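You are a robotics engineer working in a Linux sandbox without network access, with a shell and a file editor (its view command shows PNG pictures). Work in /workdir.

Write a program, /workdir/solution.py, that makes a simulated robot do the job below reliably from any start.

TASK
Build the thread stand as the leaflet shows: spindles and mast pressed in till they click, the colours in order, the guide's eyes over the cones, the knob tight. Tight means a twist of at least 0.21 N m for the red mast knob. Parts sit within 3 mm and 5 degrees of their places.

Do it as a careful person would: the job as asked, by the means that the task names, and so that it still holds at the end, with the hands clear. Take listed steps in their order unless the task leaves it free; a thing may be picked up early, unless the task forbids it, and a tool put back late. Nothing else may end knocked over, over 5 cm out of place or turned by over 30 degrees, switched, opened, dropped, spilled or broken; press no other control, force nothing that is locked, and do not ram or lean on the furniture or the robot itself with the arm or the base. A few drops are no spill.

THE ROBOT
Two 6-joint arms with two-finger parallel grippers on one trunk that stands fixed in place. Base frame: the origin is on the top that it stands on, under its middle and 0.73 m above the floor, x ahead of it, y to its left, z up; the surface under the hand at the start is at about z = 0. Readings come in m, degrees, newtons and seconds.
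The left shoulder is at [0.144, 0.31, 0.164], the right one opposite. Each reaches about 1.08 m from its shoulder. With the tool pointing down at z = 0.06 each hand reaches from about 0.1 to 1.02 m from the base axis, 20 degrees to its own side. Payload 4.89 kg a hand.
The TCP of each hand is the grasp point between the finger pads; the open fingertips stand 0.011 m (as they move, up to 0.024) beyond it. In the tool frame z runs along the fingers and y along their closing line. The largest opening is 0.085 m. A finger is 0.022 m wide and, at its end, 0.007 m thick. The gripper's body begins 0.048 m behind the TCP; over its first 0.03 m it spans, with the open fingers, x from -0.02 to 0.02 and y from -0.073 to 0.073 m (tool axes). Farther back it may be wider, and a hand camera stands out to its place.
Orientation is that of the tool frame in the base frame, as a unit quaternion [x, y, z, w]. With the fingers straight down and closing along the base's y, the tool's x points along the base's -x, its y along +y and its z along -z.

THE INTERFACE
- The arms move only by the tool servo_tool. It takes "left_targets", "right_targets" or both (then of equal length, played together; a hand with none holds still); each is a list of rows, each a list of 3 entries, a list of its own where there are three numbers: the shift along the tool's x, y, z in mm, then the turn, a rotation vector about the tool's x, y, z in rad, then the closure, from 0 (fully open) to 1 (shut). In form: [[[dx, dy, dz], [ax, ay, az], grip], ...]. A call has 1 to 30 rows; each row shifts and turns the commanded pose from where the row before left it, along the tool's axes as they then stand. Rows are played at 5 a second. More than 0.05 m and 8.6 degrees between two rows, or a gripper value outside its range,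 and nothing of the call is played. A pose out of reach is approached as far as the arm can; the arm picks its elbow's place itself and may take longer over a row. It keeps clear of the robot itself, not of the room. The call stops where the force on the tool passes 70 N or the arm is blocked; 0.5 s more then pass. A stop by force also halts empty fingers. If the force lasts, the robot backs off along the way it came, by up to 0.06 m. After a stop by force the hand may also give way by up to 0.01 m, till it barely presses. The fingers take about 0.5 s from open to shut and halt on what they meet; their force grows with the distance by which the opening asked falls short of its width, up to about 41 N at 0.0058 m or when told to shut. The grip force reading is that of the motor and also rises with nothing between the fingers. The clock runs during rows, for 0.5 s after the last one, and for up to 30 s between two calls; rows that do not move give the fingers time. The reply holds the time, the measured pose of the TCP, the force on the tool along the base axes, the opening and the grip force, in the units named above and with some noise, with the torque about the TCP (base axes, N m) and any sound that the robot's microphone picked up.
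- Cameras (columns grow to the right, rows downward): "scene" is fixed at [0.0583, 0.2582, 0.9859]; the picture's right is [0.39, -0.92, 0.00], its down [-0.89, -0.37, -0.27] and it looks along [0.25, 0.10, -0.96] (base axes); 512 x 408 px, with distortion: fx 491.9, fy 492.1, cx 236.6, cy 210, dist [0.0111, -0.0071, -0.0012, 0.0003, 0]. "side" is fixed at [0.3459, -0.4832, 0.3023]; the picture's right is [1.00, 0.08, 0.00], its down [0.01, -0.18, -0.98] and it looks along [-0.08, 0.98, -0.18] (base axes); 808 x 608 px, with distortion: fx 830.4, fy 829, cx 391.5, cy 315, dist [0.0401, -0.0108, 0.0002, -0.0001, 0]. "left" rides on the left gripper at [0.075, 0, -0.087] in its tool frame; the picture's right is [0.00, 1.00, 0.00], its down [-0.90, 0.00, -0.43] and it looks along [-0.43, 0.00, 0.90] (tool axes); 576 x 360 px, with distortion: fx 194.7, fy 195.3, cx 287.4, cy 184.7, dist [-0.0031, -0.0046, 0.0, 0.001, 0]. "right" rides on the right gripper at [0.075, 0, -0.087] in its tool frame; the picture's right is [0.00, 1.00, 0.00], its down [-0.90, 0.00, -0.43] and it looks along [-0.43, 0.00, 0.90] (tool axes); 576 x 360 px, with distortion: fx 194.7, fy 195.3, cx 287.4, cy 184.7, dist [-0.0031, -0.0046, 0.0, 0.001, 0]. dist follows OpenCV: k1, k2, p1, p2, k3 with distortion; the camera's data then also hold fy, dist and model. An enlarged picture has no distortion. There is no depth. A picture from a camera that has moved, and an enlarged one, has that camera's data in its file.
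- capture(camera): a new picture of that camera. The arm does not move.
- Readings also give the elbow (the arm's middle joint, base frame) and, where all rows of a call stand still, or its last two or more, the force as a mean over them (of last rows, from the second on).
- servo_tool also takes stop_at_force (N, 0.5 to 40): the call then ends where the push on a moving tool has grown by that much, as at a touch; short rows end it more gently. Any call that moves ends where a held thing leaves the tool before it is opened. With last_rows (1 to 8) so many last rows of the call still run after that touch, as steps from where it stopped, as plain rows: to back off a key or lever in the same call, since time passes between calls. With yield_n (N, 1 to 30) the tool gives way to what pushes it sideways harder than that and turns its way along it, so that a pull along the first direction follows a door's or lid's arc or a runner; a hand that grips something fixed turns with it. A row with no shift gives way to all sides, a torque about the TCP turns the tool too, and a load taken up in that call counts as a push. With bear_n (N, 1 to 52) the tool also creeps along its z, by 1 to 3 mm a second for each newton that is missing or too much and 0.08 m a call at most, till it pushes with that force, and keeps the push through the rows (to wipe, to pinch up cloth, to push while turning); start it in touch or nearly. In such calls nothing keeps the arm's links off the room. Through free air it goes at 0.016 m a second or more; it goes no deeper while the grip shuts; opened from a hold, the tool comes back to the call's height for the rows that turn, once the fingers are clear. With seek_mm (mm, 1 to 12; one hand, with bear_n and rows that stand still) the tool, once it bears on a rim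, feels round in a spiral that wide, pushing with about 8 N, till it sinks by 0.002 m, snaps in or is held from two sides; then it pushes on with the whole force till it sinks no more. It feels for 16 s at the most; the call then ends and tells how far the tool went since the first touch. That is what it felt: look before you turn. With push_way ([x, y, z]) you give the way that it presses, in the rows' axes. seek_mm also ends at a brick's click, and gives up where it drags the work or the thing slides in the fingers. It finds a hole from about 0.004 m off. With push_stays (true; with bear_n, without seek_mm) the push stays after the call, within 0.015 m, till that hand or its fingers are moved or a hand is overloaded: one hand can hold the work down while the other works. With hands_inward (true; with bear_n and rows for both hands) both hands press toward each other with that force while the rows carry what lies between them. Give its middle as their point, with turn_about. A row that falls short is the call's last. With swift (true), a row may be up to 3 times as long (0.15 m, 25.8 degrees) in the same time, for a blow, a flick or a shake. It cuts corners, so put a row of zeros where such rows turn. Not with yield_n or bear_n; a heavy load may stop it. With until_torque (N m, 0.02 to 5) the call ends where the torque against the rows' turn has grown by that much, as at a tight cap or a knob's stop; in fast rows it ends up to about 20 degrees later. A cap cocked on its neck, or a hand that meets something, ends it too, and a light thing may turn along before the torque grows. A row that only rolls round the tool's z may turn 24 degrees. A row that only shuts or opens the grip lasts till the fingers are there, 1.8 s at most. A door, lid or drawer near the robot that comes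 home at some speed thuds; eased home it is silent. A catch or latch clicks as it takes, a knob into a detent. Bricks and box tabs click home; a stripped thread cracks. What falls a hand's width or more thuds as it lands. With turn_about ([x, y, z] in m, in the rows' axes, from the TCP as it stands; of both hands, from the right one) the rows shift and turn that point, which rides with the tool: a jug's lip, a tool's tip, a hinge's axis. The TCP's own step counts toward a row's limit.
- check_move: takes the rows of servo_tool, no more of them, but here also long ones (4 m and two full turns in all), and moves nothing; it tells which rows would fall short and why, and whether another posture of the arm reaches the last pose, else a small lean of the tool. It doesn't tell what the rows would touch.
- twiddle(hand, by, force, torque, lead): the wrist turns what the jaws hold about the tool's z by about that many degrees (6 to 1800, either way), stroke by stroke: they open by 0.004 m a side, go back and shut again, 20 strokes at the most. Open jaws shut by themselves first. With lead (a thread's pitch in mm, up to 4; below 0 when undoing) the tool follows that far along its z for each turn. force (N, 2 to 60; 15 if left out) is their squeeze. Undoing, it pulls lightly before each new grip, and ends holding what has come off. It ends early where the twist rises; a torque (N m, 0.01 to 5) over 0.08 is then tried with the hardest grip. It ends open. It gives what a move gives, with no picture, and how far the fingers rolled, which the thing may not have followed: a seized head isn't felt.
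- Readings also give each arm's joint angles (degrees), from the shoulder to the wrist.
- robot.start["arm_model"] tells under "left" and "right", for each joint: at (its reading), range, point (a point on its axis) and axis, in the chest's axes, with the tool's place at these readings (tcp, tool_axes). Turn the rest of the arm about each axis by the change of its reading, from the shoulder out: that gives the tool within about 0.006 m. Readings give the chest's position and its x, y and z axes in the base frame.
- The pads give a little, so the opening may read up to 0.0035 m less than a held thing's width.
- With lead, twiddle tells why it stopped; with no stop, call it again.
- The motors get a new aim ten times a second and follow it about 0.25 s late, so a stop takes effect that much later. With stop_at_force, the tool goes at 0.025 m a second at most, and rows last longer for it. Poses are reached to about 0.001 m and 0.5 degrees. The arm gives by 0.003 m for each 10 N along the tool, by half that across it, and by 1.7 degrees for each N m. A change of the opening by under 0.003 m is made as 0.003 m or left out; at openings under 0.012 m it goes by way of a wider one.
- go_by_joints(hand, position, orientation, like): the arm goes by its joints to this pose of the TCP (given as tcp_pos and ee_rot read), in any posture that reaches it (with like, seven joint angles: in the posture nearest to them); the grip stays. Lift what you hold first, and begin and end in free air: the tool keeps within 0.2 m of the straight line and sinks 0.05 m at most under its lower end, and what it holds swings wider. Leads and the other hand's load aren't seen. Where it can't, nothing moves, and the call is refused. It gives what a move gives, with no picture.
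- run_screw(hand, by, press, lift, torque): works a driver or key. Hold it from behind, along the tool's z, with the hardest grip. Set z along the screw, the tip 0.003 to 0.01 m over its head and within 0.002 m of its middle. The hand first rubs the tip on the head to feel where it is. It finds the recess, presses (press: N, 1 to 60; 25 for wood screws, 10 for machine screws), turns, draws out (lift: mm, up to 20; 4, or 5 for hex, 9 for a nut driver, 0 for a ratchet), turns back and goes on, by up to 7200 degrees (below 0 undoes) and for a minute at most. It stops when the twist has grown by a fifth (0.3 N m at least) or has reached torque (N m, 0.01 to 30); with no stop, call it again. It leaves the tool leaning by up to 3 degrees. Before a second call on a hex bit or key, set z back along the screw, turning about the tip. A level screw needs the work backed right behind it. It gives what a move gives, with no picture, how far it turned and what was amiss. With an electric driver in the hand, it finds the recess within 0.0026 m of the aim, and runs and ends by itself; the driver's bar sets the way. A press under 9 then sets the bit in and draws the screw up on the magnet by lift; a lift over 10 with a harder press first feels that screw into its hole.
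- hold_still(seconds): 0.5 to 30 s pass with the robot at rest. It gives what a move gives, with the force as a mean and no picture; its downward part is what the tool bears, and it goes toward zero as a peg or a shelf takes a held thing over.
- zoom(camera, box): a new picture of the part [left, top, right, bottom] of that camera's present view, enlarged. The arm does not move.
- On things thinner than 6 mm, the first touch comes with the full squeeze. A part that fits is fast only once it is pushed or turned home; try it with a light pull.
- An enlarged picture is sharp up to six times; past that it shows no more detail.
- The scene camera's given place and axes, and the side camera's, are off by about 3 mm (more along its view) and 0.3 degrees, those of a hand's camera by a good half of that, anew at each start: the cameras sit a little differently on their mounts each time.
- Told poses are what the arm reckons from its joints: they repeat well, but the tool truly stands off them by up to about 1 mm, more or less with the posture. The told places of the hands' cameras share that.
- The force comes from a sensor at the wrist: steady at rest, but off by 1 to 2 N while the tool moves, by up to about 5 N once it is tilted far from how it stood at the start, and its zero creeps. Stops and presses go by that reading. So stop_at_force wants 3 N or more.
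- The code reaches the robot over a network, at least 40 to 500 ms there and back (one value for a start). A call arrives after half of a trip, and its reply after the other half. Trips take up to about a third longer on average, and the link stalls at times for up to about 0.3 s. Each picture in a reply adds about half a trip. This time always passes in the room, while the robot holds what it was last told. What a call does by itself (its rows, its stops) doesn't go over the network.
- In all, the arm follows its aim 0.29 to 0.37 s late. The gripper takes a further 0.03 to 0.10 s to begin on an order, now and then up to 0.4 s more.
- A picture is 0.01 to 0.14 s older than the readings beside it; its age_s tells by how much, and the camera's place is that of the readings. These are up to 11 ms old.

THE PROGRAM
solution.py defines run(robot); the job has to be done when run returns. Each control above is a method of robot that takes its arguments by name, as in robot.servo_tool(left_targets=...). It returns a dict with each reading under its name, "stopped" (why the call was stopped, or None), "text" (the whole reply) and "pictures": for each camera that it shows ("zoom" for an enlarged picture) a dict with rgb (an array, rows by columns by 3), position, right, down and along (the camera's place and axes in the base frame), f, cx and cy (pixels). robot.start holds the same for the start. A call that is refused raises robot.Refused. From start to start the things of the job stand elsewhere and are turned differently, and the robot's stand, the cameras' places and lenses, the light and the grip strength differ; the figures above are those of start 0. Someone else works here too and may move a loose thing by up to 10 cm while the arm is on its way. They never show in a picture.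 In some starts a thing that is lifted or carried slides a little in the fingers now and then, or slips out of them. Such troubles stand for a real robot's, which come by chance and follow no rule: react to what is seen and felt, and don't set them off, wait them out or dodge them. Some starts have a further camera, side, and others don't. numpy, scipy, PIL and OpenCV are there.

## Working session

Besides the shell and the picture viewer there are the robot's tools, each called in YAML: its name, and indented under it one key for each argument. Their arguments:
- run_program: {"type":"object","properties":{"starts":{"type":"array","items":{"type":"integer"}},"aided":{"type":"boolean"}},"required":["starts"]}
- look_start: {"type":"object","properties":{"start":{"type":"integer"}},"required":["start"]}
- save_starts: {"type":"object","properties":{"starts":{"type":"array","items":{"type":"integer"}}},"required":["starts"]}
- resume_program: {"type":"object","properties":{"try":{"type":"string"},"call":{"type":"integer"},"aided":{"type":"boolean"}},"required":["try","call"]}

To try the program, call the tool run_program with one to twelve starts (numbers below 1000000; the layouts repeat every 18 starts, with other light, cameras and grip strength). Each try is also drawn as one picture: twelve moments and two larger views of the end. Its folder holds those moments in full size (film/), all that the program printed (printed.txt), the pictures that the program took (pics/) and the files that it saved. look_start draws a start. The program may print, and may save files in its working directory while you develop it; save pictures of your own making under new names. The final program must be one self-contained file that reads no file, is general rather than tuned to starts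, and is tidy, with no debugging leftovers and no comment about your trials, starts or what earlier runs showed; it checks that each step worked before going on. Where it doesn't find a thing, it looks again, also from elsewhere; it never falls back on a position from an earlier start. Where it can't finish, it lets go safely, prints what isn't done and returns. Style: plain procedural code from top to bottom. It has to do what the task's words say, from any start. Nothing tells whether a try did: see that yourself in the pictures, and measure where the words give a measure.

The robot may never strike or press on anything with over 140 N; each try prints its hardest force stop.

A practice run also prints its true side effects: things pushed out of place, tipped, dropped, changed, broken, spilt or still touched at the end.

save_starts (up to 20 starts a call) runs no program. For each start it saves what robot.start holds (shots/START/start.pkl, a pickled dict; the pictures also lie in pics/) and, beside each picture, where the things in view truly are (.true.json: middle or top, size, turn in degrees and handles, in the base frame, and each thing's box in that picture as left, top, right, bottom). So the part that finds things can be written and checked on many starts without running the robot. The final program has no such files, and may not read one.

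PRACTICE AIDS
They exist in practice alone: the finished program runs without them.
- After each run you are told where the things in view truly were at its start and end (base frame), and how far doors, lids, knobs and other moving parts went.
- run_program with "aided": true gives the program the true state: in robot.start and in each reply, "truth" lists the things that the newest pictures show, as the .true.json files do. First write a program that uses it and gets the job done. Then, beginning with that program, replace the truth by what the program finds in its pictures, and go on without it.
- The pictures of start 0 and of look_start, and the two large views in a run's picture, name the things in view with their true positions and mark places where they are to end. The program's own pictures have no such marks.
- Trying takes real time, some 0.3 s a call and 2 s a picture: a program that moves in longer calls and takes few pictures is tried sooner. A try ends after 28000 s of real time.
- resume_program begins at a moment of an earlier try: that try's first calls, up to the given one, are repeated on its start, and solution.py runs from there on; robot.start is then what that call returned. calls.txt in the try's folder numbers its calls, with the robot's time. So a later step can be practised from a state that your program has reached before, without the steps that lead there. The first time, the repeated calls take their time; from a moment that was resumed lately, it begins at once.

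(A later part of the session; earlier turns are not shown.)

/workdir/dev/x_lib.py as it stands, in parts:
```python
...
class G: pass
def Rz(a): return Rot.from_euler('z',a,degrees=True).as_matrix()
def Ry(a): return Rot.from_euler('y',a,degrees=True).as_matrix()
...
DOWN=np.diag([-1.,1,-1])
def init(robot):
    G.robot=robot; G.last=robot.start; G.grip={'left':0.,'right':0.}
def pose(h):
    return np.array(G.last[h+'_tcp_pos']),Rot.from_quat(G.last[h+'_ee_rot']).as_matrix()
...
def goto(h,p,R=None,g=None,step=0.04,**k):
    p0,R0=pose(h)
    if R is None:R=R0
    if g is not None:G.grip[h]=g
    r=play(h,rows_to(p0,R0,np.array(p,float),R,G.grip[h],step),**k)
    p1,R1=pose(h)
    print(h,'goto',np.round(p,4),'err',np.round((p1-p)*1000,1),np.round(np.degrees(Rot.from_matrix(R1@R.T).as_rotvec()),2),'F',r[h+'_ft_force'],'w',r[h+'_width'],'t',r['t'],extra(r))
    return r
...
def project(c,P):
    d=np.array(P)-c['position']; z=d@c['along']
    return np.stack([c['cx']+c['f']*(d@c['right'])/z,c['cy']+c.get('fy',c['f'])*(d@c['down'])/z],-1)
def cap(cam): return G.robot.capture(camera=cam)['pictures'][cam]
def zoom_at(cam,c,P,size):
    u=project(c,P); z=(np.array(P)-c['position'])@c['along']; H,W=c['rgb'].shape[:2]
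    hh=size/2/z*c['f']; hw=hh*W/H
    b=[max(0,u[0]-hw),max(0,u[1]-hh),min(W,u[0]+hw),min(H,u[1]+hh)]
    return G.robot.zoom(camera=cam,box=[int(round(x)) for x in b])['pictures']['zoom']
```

run_program:
  starts: [0]

```text
start 0: the program ran to its end; ended at 29 s after 30 calls; force stops 0; side effects: none; picture: runs/004_start0/film.png
truly, at the start (base frame, m): thread stand base middle [0.248, 0.332, 0.021], turned -16.0 degrees; black cone holder middle [0.188, 0.146, 0.018], turned 24.0 degrees; pink thread cone middle [0.484, 0.092, 0.054], turned 87.0 degrees; black cone holder middle [0.305, 0.145, 0.018], turned -95.0 degrees; cream thread cone middle [0.19, 0.036, 0.054], turned 170.0 degrees; black cone holder middle [0.432, 0.248, 0.018], turned -164.0 degrees; teal thread cone middle [0.399, 0.076, 0.054], turned 32.0 degrees; white thread guide middle [0.438, 0.407, 0.009], turned 86.0 degrees; steel spindle middle [0.181, 0.52, 0.055], turned -88.0 degrees; steel spindle middle [0.231, 0.522, 0.055], turned -88.0 degrees; steel spindle middle [0.281, 0.523, 0.055], turned -88.0 degrees; square mast middle [0.334, 0.525, 0.124], turned -88.0 degrees; red mast knob middle [0.291, 0.634, 0.01], turned -128.0 degrees; red drum middle [0.425, -0.05, 0.026], turned -90.0 degrees; spindle block middle [0.256, 0.522, 0.017], turned -88.0 degrees; blue tape roll middle [0.29, -0.05, 0.024], turned -90.0 degrees
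truly, at the end (base frame, m): thread stand base middle [0.248, 0.332, 0.021], turned -16.0 degrees; black cone holder middle [0.188, 0.146, 0.018], turned 24.0 degrees; pink thread cone middle [0.484, 0.092, 0.054], turned 87.0 degrees; black cone holder middle [0.305, 0.145, 0.018], turned -95.0 degrees; cream thread cone middle [0.19, 0.036, 0.054], turned 170.0 degrees; black cone holder middle [0.432, 0.248, 0.018], turned -164.0 degrees; teal thread cone middle [0.399, 0.076, 0.054], turned 32.0 degrees; white thread guide middle [0.438, 0.407, 0.009], turned 86.0 degrees; steel spindle middle [0.181, 0.52, 0.055], turned -88.0 degrees; steel spindle middle [0.231, 0.522, 0.055], turned -88.0 degrees; steel spindle middle [0.281, 0.523, 0.055], turned -88.0 degrees; square mast middle [0.334, 0.525, 0.124], turned -88.0 degrees; red mast knob middle [0.291, 0.634, 0.01], turned -128.0 degrees; spindle block middle [0.256, 0.522, 0.017], turned -88.0 degrees; dispenser frame middle [0.313, -0.252, 0.038], turned -90.0 degrees; dispenser leaflet middle [0.629, -0.25, 0.133], turned -90.0 degrees
right goto [ 0.4  -0.25  0.35] err [-0.7  0.   0. ] [ 0.23 -0.11  0.  ] F [0.0, 0.1, 0.7] w 0.0852 t 4.8 []
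left goto [0.36 0.36 0.32] err [ 0.3 -0.2  0.2] [ 0.11  0.   -0.11] F [-0.3, 0.6, -0.1] w 0.0852 t 6.2 []
left goto [0.33 0.33 0.14] err [ 0.2 -0.3  0.5] [-0.11 -0.11 -0.11] F [0.1, 0.3, -0.4] w 0.0852 t 8.1 []
left goto [0.33 0.33 0.32] err [-0.3 -0.4 -0.7] [-0.11 -0.23 -0.11] F [0.2, 0.9, 0.0] w 0.0852 t 11.7 []
left goto [0.36 0.6  0.32] err [-1.4  1.   0.7] [-0.23  0.23  0.34] F [0.0, 0.0, 0.5] w 0.0852 t 14.0 []
right goto [ 0.4  -0.2   0.35] err [-0.2 -0.2 -0.1] [-0.16 -0.    0.16] F [0.0, -0.7, 0.3] w 0.0852 t 18.1 []
right goto [ 0.4  -0.2   0.35] err [-0.3 -0.2 -0.1] [ 0.11 -0.11 -0.11] F [0.2, 0.0, 0.4] w 0.0852 t 21.7 []
right goto [ 0.4  -0.2   0.35] err [-0.1  0.  -0.6] [-0.08  0.31  0.1 ] F [0.5, 0.0, 0.3] w 0.0852 t 25.9 []
right goto [ 0.4  -0.2   0.35] err [-0.5 -0.4  0.6] [ 0.17 -0.42 -0.  ] F [-0.4, -1.4, -2.4] w 0.0852 t 28.3 []
```

```bash
cd /workdir; cat > mont.py <<'E'
import sys
from PIL import Image, ImageDraw
# usage: mont.py out cols width files...
out,cols,w=sys.argv[1],int(sys.argv[2]),int(sys.argv[3]); fs=sys.argv[4:]
ims=[Image.open(f).convert('RGB') for f in fs]
ims=[i.resize((w,int(i.height*w/i.width)),Image.LANCZOS) for i in ims]
h=max(i.height for i in ims); rows=(len(ims)+cols-1)//cols
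W=Image.new('RGB',(w*cols,h*rows))
for j,i in enumerate(ims):
    ImageDraw.Draw(i).text((3,3),'/'.join(fs[j].split('/')[-3:]).replace('pics/',''),fill=(255,255,0)); W.paste(i,((j%cols)*w,(j//cols)*h))
W.save(out)
E
ls runs/004_start0/pics/*.png | xargs -n1 basename | tr '\n' ' '; python3 mont.py v/a.png 3 600 runs/004_start0/pics/00[1-7]_zoom.png runs/004_start0/pics/*_s*e.png
```

```text
000_left.png 000_right.png 000_scene.png 000_side.png 001_zoom.png 002_zoom.png 003_zoom.png 004_zoom.png 005_zoom.png 006_zoom.png 007_zoom.png 012_left.png 013_zoom.png 014_zoom.png 015_zoom.png 016_zoom.png 017_zoom.png 021_left.png 022_zoom.png 023_zoom.png 026_right.png 030_right.png 032_right.png 033_scene.png 034_side.png 
```

View /workdir/v/a.png

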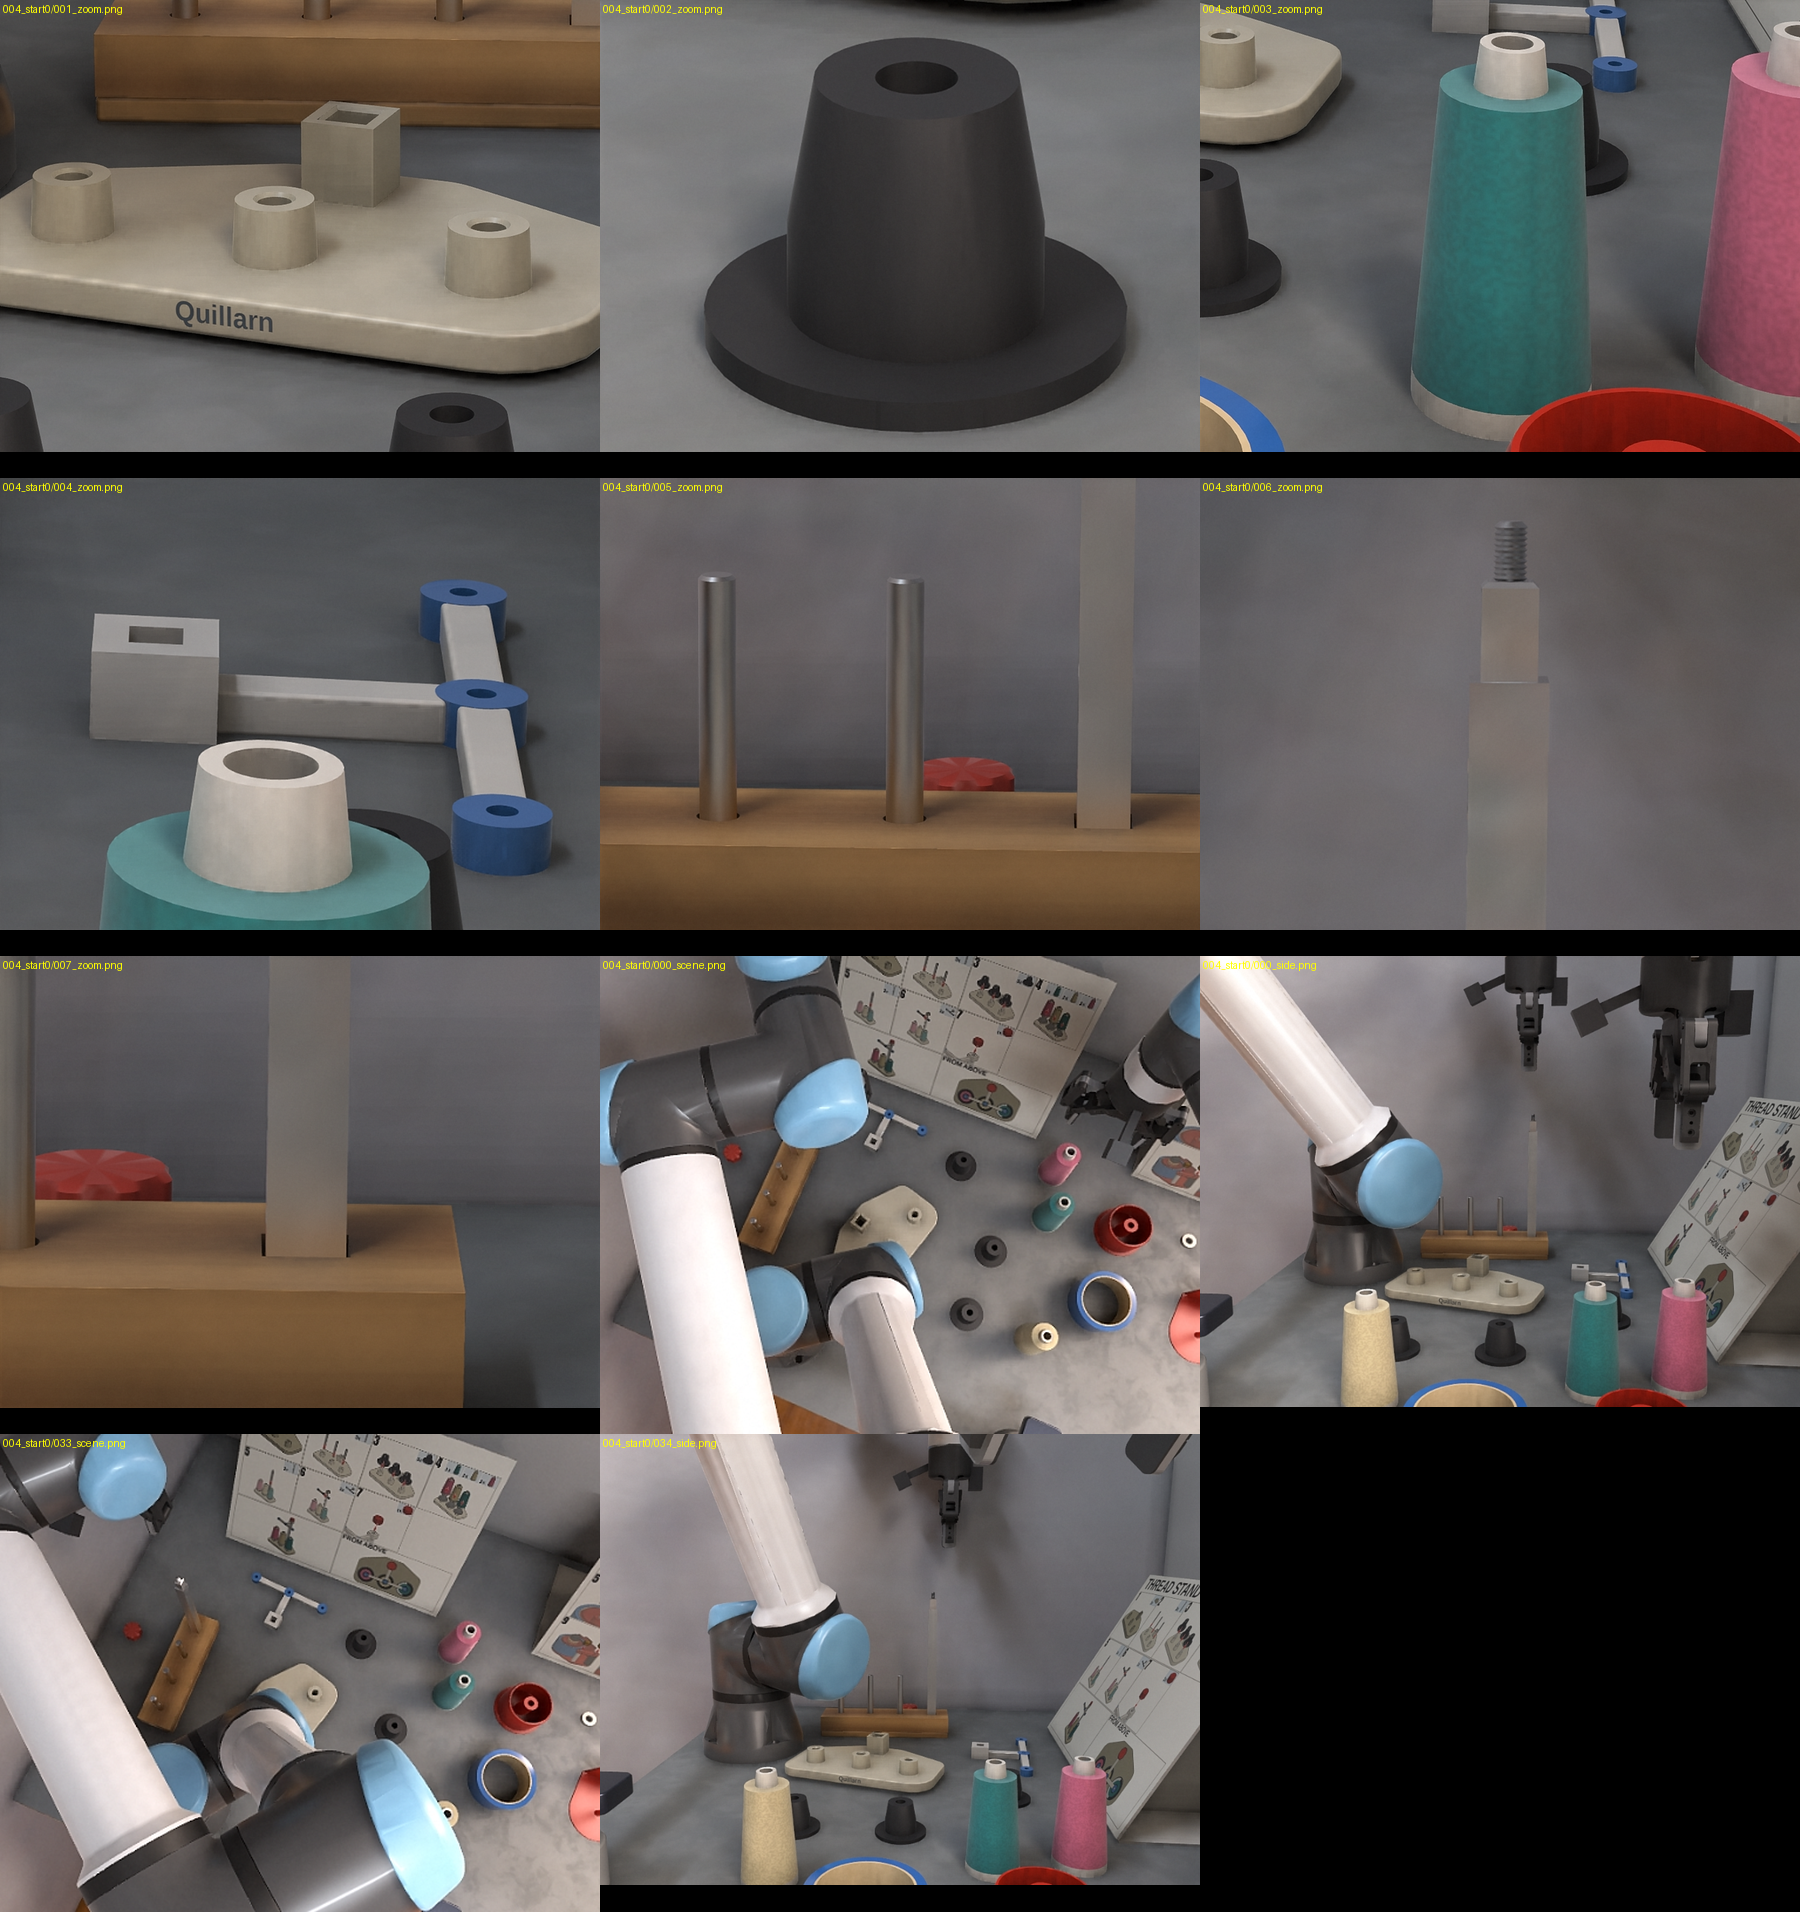

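```bash
cd /workdir; python3 mont.py v/a.png 3 576 runs/004_start0/pics/01[2-7]_*.png runs/004_start0/pics/02*.png runs/004_start0/pics/03[02]*.png
```

```text
(no output)
```

View /workdir/v/a.png

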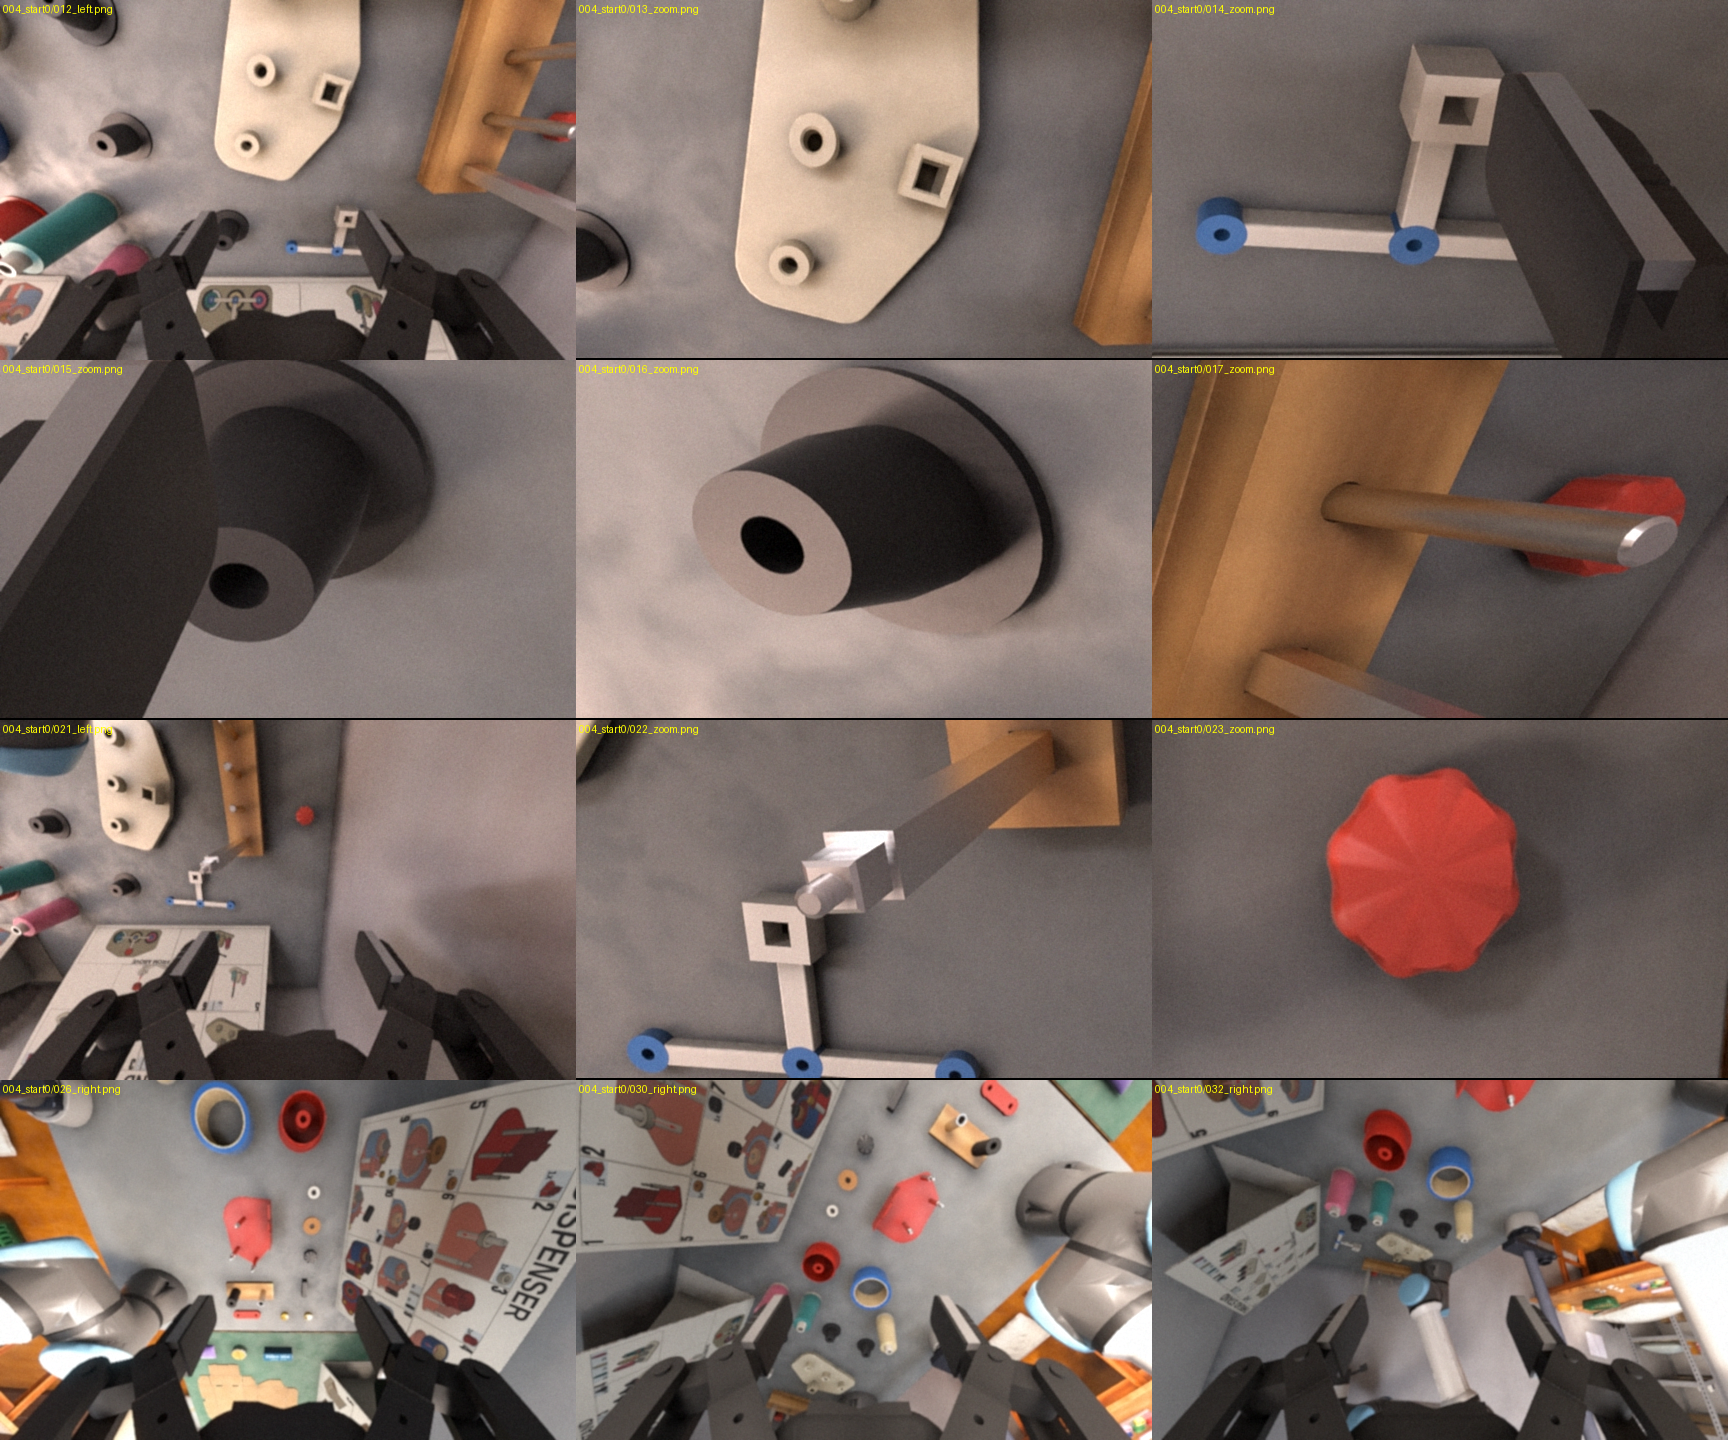

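```bash
cd /workdir; cat > dev/x2.py <<'E'
def run(robot):
    init(robot)
    c=robot.start['pictures']['side']
    goto('right',[0.33,-0.05,0.2],DOWN)
    for yaw,g in [(4.5,0),(94.5,0),(94.5,0.55),(94.5,1.0)]:
        goto('right',[0.31,-0.05,0.17],Rz(yaw)@DOWN,g=g)
        r=robot.hold_still(seconds=0.6);G.last=r
        print('G',g,r['right_width'],r['right_tcp_pos'],r['right_ee_rot'],r['right_joint angles'],r['right_grasp_force'])
        zoom_at('side',c,(0.31,-0.05,0.245),.2)
        cap('right')
    for g in [0.1,0.2,0.3,0.4,0.5,0.6,0.7,0.8,0.9,0.]:
        r=robot.servo_tool(right_targets=[[[0,0,0],[0,0,0],g]]); print('g',g,r['right_width'],r['t'],r['right_tcp_pos'],r['right_grasp_force'])
    G.grip['right']=0
    for k in range(6):
        r=robot.servo_tool(right_targets=[[[0.3,0,0],[0,0,0],0]]); print('small',r['right_tcp_pos'],r['t'])
    for k in range(4):
        r=robot.servo_tool(right_targets=[[[0,40*(-1)**k,0],[0,0,0],0]]*3); print('big',r['right_tcp_pos'],r['t'])
        r=robot.servo_tool(right_targets=[[[0,0,0],[0,0,0],0]]*2); print('zero',r['right_tcp_pos'],r['t'])
    G.last=r
    goto('right',[0.33,-0.1,0.35],Rz(94.5)@DOWN)
    goto('right',[0.33,-0.1,0.35],Rz(170)@Ry(-40)@DOWN)
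    cap('right')
    goto('right',[0.40,-0.2,0.3],Rz(100)@Ry(-65)@DOWN)
    cap('right')
    goto('left',[0.36,0.33,0.32],DOWN)
    def chk(h,p,R):
        p0,R0=pose(h)
        rv=Rot.from_matrix(R0.T@R).as_rotvec()
        r=robot.check_move(**{h+'_targets':[[list(R0.T@(np.array(p)-p0)*1000),list(rv),0]]})
        print('chk',h,p,r['text'].replace('\n',' | ')[:330])
    for x in (0.28,0.25,0.23,0.21,0.19):
        chk('left',[x,0.42,0.08],DOWN)
    chk('left',[0.2,0.42,0.08],Ry(30)@DOWN)
    chk('left',[0.05,0.05,0.05],DOWN)
    chk('left',[0.08,0.1,0.05],DOWN)
    chk('left',[0.38,-0.15,0.3],DOWN)
E
cat dev/x_lib.py dev/x2.py > solution.py
```

```text
(no output)
```

run_program:
  starts: [0]

```text
start 0: the program ran to its end; ended at 60 s after 56 calls; force stops 0; side effects: none; picture: runs/005_start0/film.png
truly, at the start (base frame, m): thread stand base middle [0.248, 0.332, 0.021], turned -16.0 degrees; black cone holder middle [0.188, 0.146, 0.018], turned 24.0 degrees; pink thread cone middle [0.484, 0.092, 0.054], turned 87.0 degrees; black cone holder middle [0.305, 0.145, 0.018], turned -95.0 degrees; cream thread cone middle [0.19, 0.036, 0.054], turned 170.0 degrees; black cone holder middle [0.432, 0.248, 0.018], turned -164.0 degrees; teal thread cone middle [0.399, 0.076, 0.054], turned 32.0 degrees; white thread guide middle [0.438, 0.407, 0.009], turned 86.0 degrees; steel spindle middle [0.181, 0.52, 0.055], turned -88.0 degrees; steel spindle middle [0.231, 0.522, 0.055], turned -88.0 degrees; steel spindle middle [0.281, 0.523, 0.055], turned -88.0 degrees; square mast middle [0.334, 0.525, 0.124], turned -88.0 degrees; red mast knob middle [0.291, 0.634, 0.01], turned -128.0 degrees; red drum middle [0.425, -0.05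, 0.026], turned -90.0 degrees; spindle block middle [0.256, 0.522, 0.017], turned -88.0 degrees; blue tape roll middle [0.29, -0.05, 0.024], turned -90.0 degrees
truly, at the end (base frame, m): thread stand base middle [0.248, 0.332, 0.021], turned -16.0 degrees; black cone holder middle [0.188, 0.146, 0.018], turned 24.0 degrees; pink thread cone middle [0.484, 0.092, 0.054], turned 87.0 degrees; black cone holder middle [0.305, 0.145, 0.018], turned -95.0 degrees; cream thread cone middle [0.19, 0.036, 0.054], turned 170.0 degrees; black cone holder middle [0.432, 0.248, 0.018], turned -164.0 degrees; teal thread cone middle [0.399, 0.076, 0.054], turned 32.0 degrees; white thread guide middle [0.438, 0.407, 0.009], turned 86.0 degrees; steel spindle middle [0.181, 0.52, 0.055], turned -88.0 degrees; steel spindle middle [0.231, 0.522, 0.055], turned -88.0 degrees; steel spindle middle [0.281, 0.523, 0.055], turned -88.0 degrees; square mast middle [0.334, 0.525, 0.124], turned -88.0 degrees; red mast knob middle [0.291, 0.634, 0.01], turned -128.0 degrees; dispenser frame middle [0.313, -0.252, 0.038], turned -90.0 degrees; cork brake disc middle [0.455, -0.235, 0.004], turned -90.0 degrees; white spacer middle [0.455, -0.165, 0.004], turned -90.0 degrees
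2
g 0.9 0.008 29.1 [0.3106, -0.0498, 0.1707] 0.0
g 0.0 0.0852 30.8 [0.3106, -0.0498, 0.1707] 0.0
small [0.3106, -0.0498, 0.1707] 31.9
small [0.3106, -0.0498, 0.1706] 33.0
small [0.3106, -0.0498, 0.1707] 34.0
small [0.3107, -0.0509, 0.1705] 35.1
small [0.3108, -0.0509, 0.1705] 36.2
small [0.3101, -0.0513, 0.1707] 37.2
big [0.1908, -0.0612, 0.1697] 38.7
zero [0.1911, -0.061, 0.1697] 40.0
big [0.3106, -0.052, 0.1702] 41.4
zero [0.3103, -0.052, 0.1703] 42.7
big [0.1905, -0.0611, 0.1705] 44.1
zero [0.1906, -0.0607, 0.1704] 45.4
big [0.3105, -0.0517, 0.1701] 46.9
zero [0.3102, -0.0517, 0.1702] 48.2
right goto [ 0.33 -0.1   0.35] err [-0.6  0.1  0.3] [ 0.16  0.01 -0.29] F [0.3, 0.1, -0.1] w 0.0852 t 50.2 []
right goto [ 0.33 -0.1   0.35] err [0.2 0.2 0.1] [ 0.04 -0.22  0.09] F [0.3, -2.2, -2.9] w 0.0852 t 53.5 []
right goto [ 0.4 -0.2  0.3] err [ 0.  -0.8  0.7] [-0.35  0.02  0.04] F [-0.4, -1.2, -3.5] w 0.0852 t 56.7 []
left goto [0.36 0.33 0.32] err [-0.1  0.   0.3] [ 0.11  0.   -0.11] F [0.1, 0.8, 0.0] w 0.0852 t 58.6 []
chk left [0.28, 0.42, 0.08] every row is in reach
chk left [0.25, 0.42, 0.08] left hand would fall short: row 1 (row 1: the arm would meet the robot's body; short by 0.017 m and 0.0 degrees; no clear posture reaches the last pose from here; it does with the tool turned by [-11.0, 11.0, 0.0] degrees about the base axes)
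chk left [0.23, 0.42, 0.08] left hand would fall short: row 1 (row 1: the arm would meet the robot's body; short by 0.051 m and 0.0 degrees; no clear posture reaches the last pose from here; it does with the tool turned by [0.0, 15.0, 0.0] degrees about the base axes)
chk left [0.21, 0.42, 0.08] left hand would fall short: row 1 (row 1: the arm would meet the robot's body; short by 0.074 m and 0.0 degrees; no clear posture reaches the last pose from here; it does with the tool turned by [0.0, 30.0, 0.0] degrees about the base axes)
chk left [0.19, 0.42, 0.08] left hand would fall short: row 1 (row 1: the arm would meet the robot's body; short by 0.093 m and 0.0 degrees; no clear posture reaches the last pose from here)
chk left [0.2, 0.42, 0.08] every row is in reach
chk left [0.05, 0.05, 0.05] left hand would fall short: row 1 (row 1: the arm would meet the robot's body; short by 0.019 m and 0.0 degrees; no clear posture reaches the last pose from here; it does with the tool turned by [-15.0, 0.0, 0.0] degrees about the base axes)
chk left [0.08, 0.1, 0.05] every row is in reach
chk left [0.38, -0.15, 0.3] every row is in reach
```

```bash
cd /workdir; grep -v goto runs/005_start0/printed.txt | cut -c1-400 | head -12; python3 mont.py v/a.png 4 480 runs/005_start0/pics/*_zoom.png runs/005_start0/pics/0[0-9][1-9]_right.png  runs/005_start0/pics/0[1-9]0_right.png
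```

```text
G 0 0.0852 [0.3095, -0.0495, 0.1706] [-0.039, 0.999, 0.0, 0.0] [38.6, -3.2, 0.0, 119.9, 116.6, 90.0, 34.1] 0.0
G 0 0.0852 [0.3098, -0.0503, 0.17] [0.735, -0.678, 0.0, 0.001] [38.5, -3.3, 0.0, 120.0, 116.6, 90.0, -56.1] 0.0
G 0.55 0.0392 [0.3098, -0.0503, 0.17] [0.735, -0.678, 0.0, 0.001] [38.5, -3.3, 0.0, 120.0, 116.6, 90.0, -56.1] 0.0
G 1.0 0.0 [0.3106, -0.0499, 0.1701] [0.735, -0.678, -0.001, 0.001] [38.4, -3.2, 0.0, 119.9, 116.6, 90.0, -56.1] 32.3
g 0.1 0.0768 19.0 [0.3105, -0.0499, 0.17] 0.0
g 0.2 0.068 20.3 [0.3105, -0.05, 0.17] 0.1
g 0.3 0.06 21.6 [0.3105, -0.05, 0.1699] 0.0
g 0.4 0.0508 22.8 [0.3105, -0.0499, 0.1699] 0.1
g 0.5 0.0428 24.1 [0.3105, -0.05, 0.1699] 0.1
g 0.6 0.034 25.4 [0.3106, -0.0497, 0.1708] 0.2
g 0.7 0.026 26.6 [0.3106, -0.0498, 0.1707] 0.1
g 0.8 0.0168 27.9 [0.3106, -0.0498, 0.1707] 0.2
```

View /workdir/v/a.png

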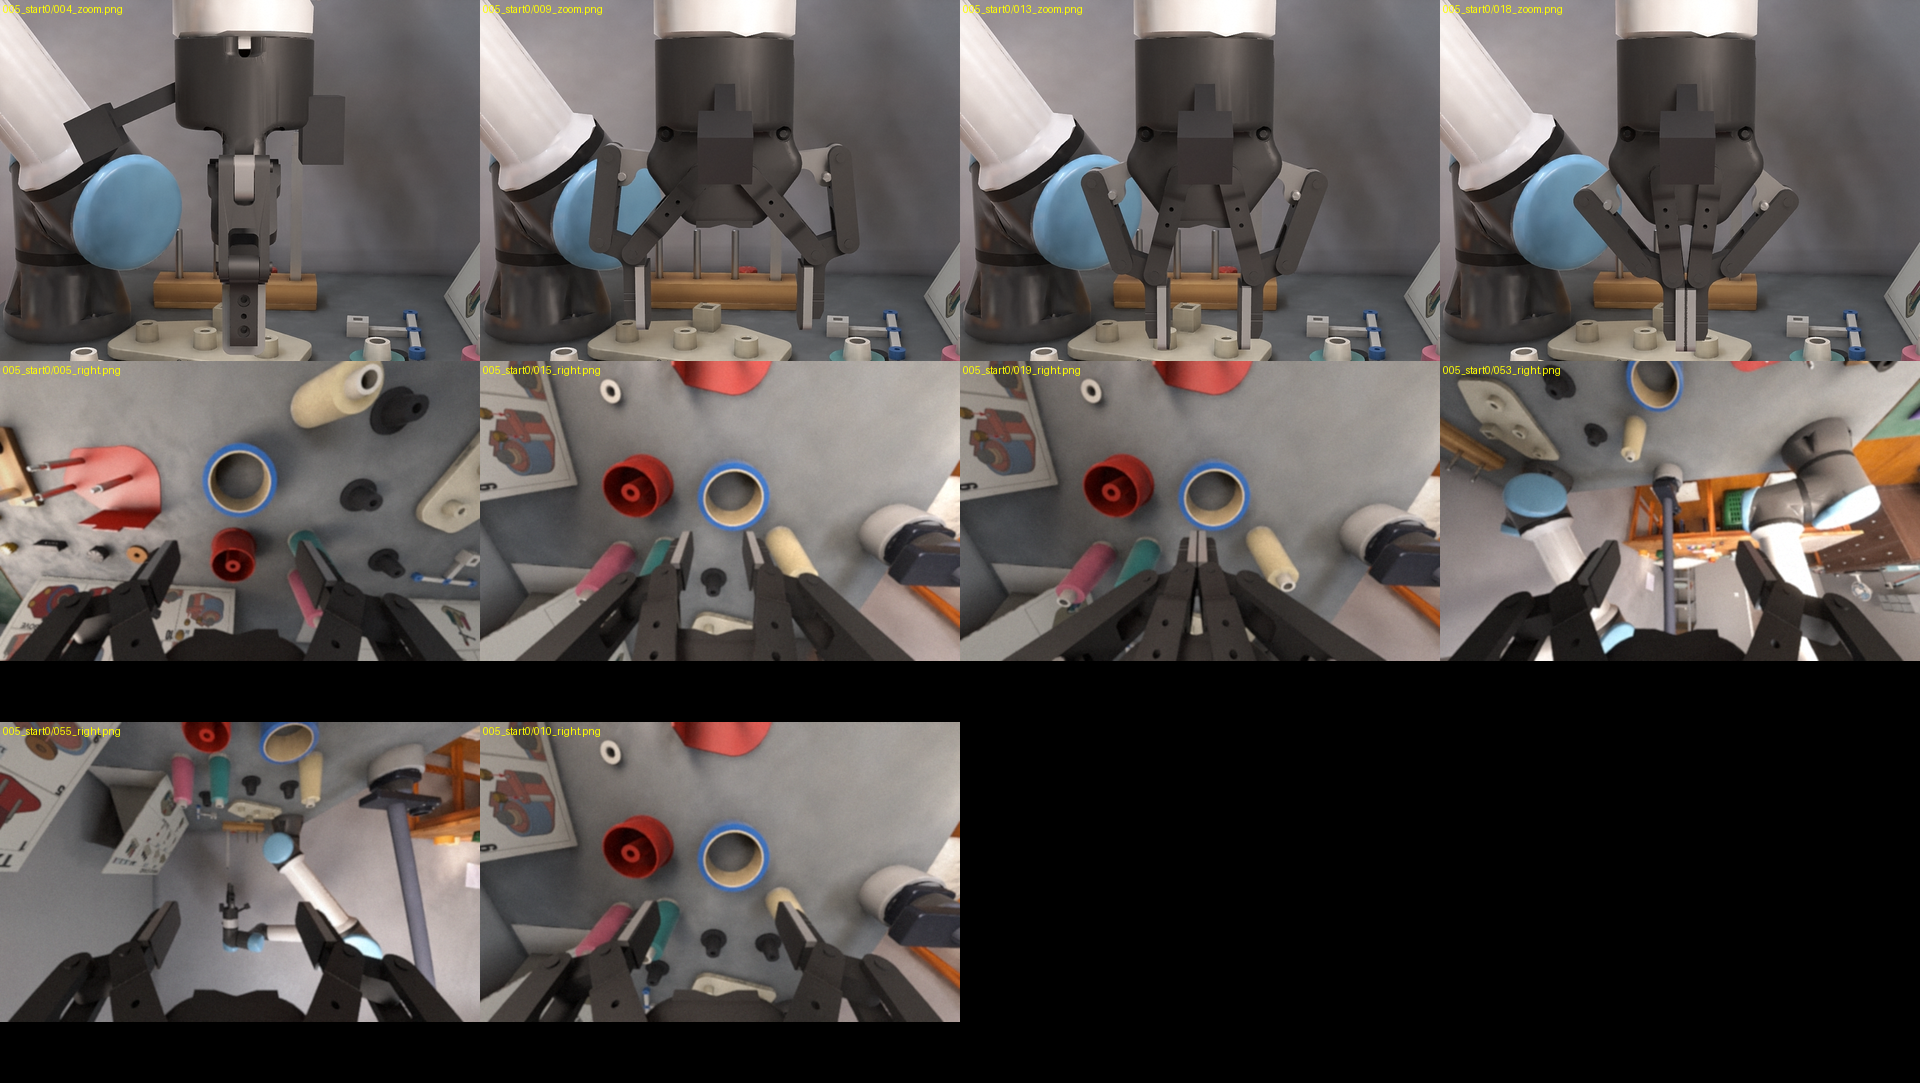

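```bash
cd /workdir
cat > dev/rect.py <<'E'
import json,sys,numpy as np,cv2
from PIL import Image
def load(f):
    c=json.load(open(f.replace('.png','.json')))
    for k in('position','right','down','along'): c[k]=np.array(c[k])
    c['rgb']=np.array(Image.open(f).convert('RGB')); return c
def project(c,P):
    d=np.array(P)-c['position']; z=d@c['along']
    return np.stack([c['cx']+c['f']*(d@c['right'])/z,c['cy']+c.get('fy',c['f'])*(d@c['down'])/z],-1)
def rect(c,o,ex,ey,w,h,s,grid=10):
    X,Y=np.meshgrid((np.arange(int(w*s))+.5)/s-w/2,h/2-(np.arange(int(h*s))+.5)/s)
    P=np.array(o)+X[...,None]*np.array(ex)/1000+Y[...,None]*np.array(ey)/1000
    u=project(c,P).astype('f4'); im=cv2.remap(c['rgb'],u[...,0]-.5,u[...,1]-.5,cv2.INTER_CUBIC)
    ov=im.copy()
    for x in np.arange(-(w//2//grid)*grid,w/2,grid):
        cv2.line(ov,(int((x+w/2)*s),0),(int((x+w/2)*s),im.shape[0]),(0,255,0) if x else (255,0,0)); cv2.putText(im,str(int(x)),(int((x+w/2)*s),10),0,.33,(255,255,0))
    for y in np.arange(-(h//2//grid)*grid,h/2,grid):
        cv2.line(ov,(0,int((h/2-y)*s)),(im.shape[1],int((h/2-y)*s)),(0,255,0) if y else (255,0,0)); cv2.putText(im,str(int(y)),(0,int((h/2-y)*s)),0,.33,(255,255,0))
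    return cv2.addWeighted(im,.75,ov,.25,0)
E
cat > /tmp/a.py <<'E'
import sys; sys.path.insert(0,'dev')
from rect import *
d='runs/004_start0/pics/'
def ax(y): y=np.radians(y); return (np.cos(y),np.sin(y),0),(-np.sin(y),np.cos(y),0)
a=rect(load(d+'021_left.png'),(.248,.332,.014),*ax(-16),230,140,3.5)
b=rect(load(d+'013_zoom.png'),(.248,.332,.014),*ax(-16),230,140,3.5)
c=rect(load(d+'001_zoom.png'),(.248,.332,.014),*ax(-16),230,140,3.5)
e=rect(load(d+'014_zoom.png'),(.438,.407,.009),*ax(86),230,140,3.5)
Image.fromarray(np.vstack([np.hstack([a,b]),np.hstack([c,e])])).save('v/a.png')
E
python3 /tmp/a.py
```

```text
(no output)
```

View /workdir/v/a.png

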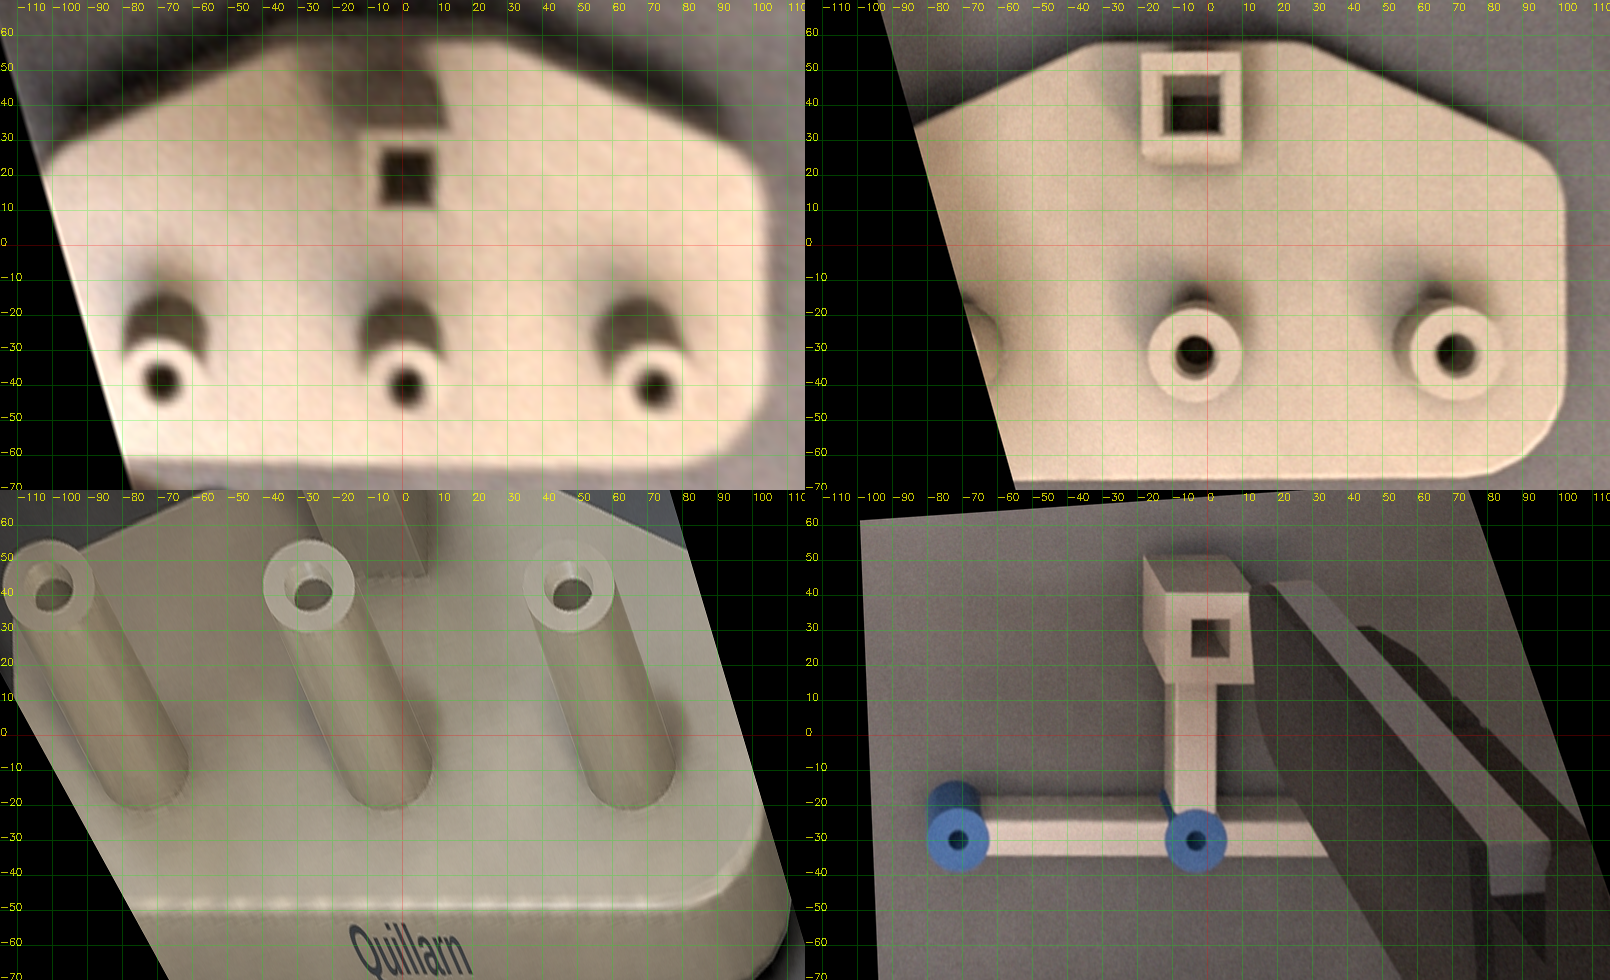

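```bash
cd /workdir; cat > /tmp/a.py <<'E'
import sys; sys.path.insert(0,'dev')
from rect import *
rows=[]
for grp in ([0,1,2,3,4],[7,8,10,14,16]):
    r=[]
    for i in grp:
        a=rect(load(f'shots/{i}/pics/000_scene.png'),(.4,.4,0),(0,-1,0),(1,0,0),900,1000,.4,100)
        b=rect(load(f'shots/{i}/pics/000_left.png'),(.4,.4,0),(0,-1,0),(1,0,0),900,1000,.4,100)
        cv2.putText(a,str(i),(20,40),0,1,(255,255,0),2)
        r.append(np.vstack([a,b]))
    rows.append(np.hstack(r))
Image.fromarray(np.vstack(rows)).save('v/a.png')
E
python3 /tmp/a.py; python3 - <<'E'
import pickle,json,glob,numpy as np
from scipy.spatial.transform import Rotation as Rot
for i in range(18):
    d=pickle.load(open(f'/workdir/shots/{i}/start.pkl','rb'))
    T={}
    for f in glob.glob(f'/workdir/shots/{i}/pics/*.true.json'):
        for t in json.load(open(f))['things']: T[t['name']]=t['centre']
    c=d['pictures']['left'];R=Rot.from_quat(d['left_ee_rot']).as_matrix()
    print(i,'drum',T.get('red drum'),'leaf',T.get('thread stand leaflet'),np.round(R.T@(c['position']-d['left_tcp_pos']),4),d['arm_model']['left']['point'][0],d['chest position'][2])
E
```

```text
0 drum [0.425, -0.05, 0.026] leaf None [ 0.0762 -0.0017 -0.0873] [0.06, 0.42, 0.0] 0.164
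1 drum [0.375, -0.2, 0.026] leaf [0.579, 0.2, 0.133] [ 0.0758 -0.0016 -0.0872] [0.06, 0.42, 0.0] 0.1639
2 drum [0.425, -0.15, 0.026] leaf [0.618, 0.259, 0.133] [ 0.0765 -0.0014 -0.0873] [0.06, 0.42, 0.0] 0.164
3 drum [0.425, -0.05, 0.026] leaf None [ 0.0762 -0.0015 -0.0874] [0.06, 0.42, 0.0] 0.1639
4 drum [0.425, -0.15, 0.026] leaf [0.61, 0.229, 0.133] [ 0.0759 -0.0014 -0.0872] [0.06, 0.42, 0.0] 0.1639
5 drum [0.425, -0.15, 0.026] leaf None [ 0.0759 -0.0016 -0.0875] [0.06, 0.42, 0.0] 0.164
6 drum [0.425, -0.15, 0.026] leaf [0.614, 0.225, 0.133] [ 0.0759 -0.0017 -0.0875] [0.06, 0.42, 0.0] 0.164
7 drum [0.425, -0.15, 0.026] leaf None [ 0.076  -0.0016 -0.0872] [0.06, 0.42, 0.0] 0.164
8 drum [0.425, -0.05, 0.026] leaf None [ 0.0761 -0.0016 -0.0873] [0.06, 0.42, 0.0] 0.1639
9 drum [0.375, -0.2, 0.026] leaf [0.579, 0.2, 0.133] [ 0.0762 -0.0015 -0.0872] [0.06, 0.42, 0.0] 0.1639
10 drum [0.425, -0.15, 0.026] leaf [0.615, 0.319, 0.133] [ 0.0762 -0.0017 -0.0873] [0.06, 0.42, 0.0] 0.1638
11 drum [0.425, -0.15, 0.026] leaf [0.627, 0.265, 0.133] [ 0.0762 -0.0015 -0.0872] [0.06, 0.42, 0.0] 0.164
12 drum [0.425, -0.15, 0.026] leaf [0.613, 0.238, 0.133] [ 0.0758 -0.0014 -0.0872] [0.06, 0.42, 0.0] 0.1639
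13 drum [0.425, -0.15, 0.026] leaf None [ 0.0764 -0.0013 -0.0872] [0.06, 0.42, 0.0] 0.1639
14 drum [0.425, 0.0, 0.026] leaf None [ 0.0764 -0.0014 -0.0876] [0.06, 0.42, 0.0] 0.1641
15 drum [0.375, -0.2, 0.026] leaf [0.579, 0.2, 0.133] [ 0.0762 -0.0014 -0.0873] [0.06, 0.42, 0.0] 0.1642
16 drum [0.375, -0.2, 0.026] leaf [0.579, 0.2, 0.133] [ 0.0762 -0.0014 -0.0869] [0.06, 0.42, 0.0] 0.164
17 drum [0.425, -0.15, 0.026] leaf None [ 0.0762 -0.0014 -0.0874] [0.06, 0.42, 0.0] 0.164
```

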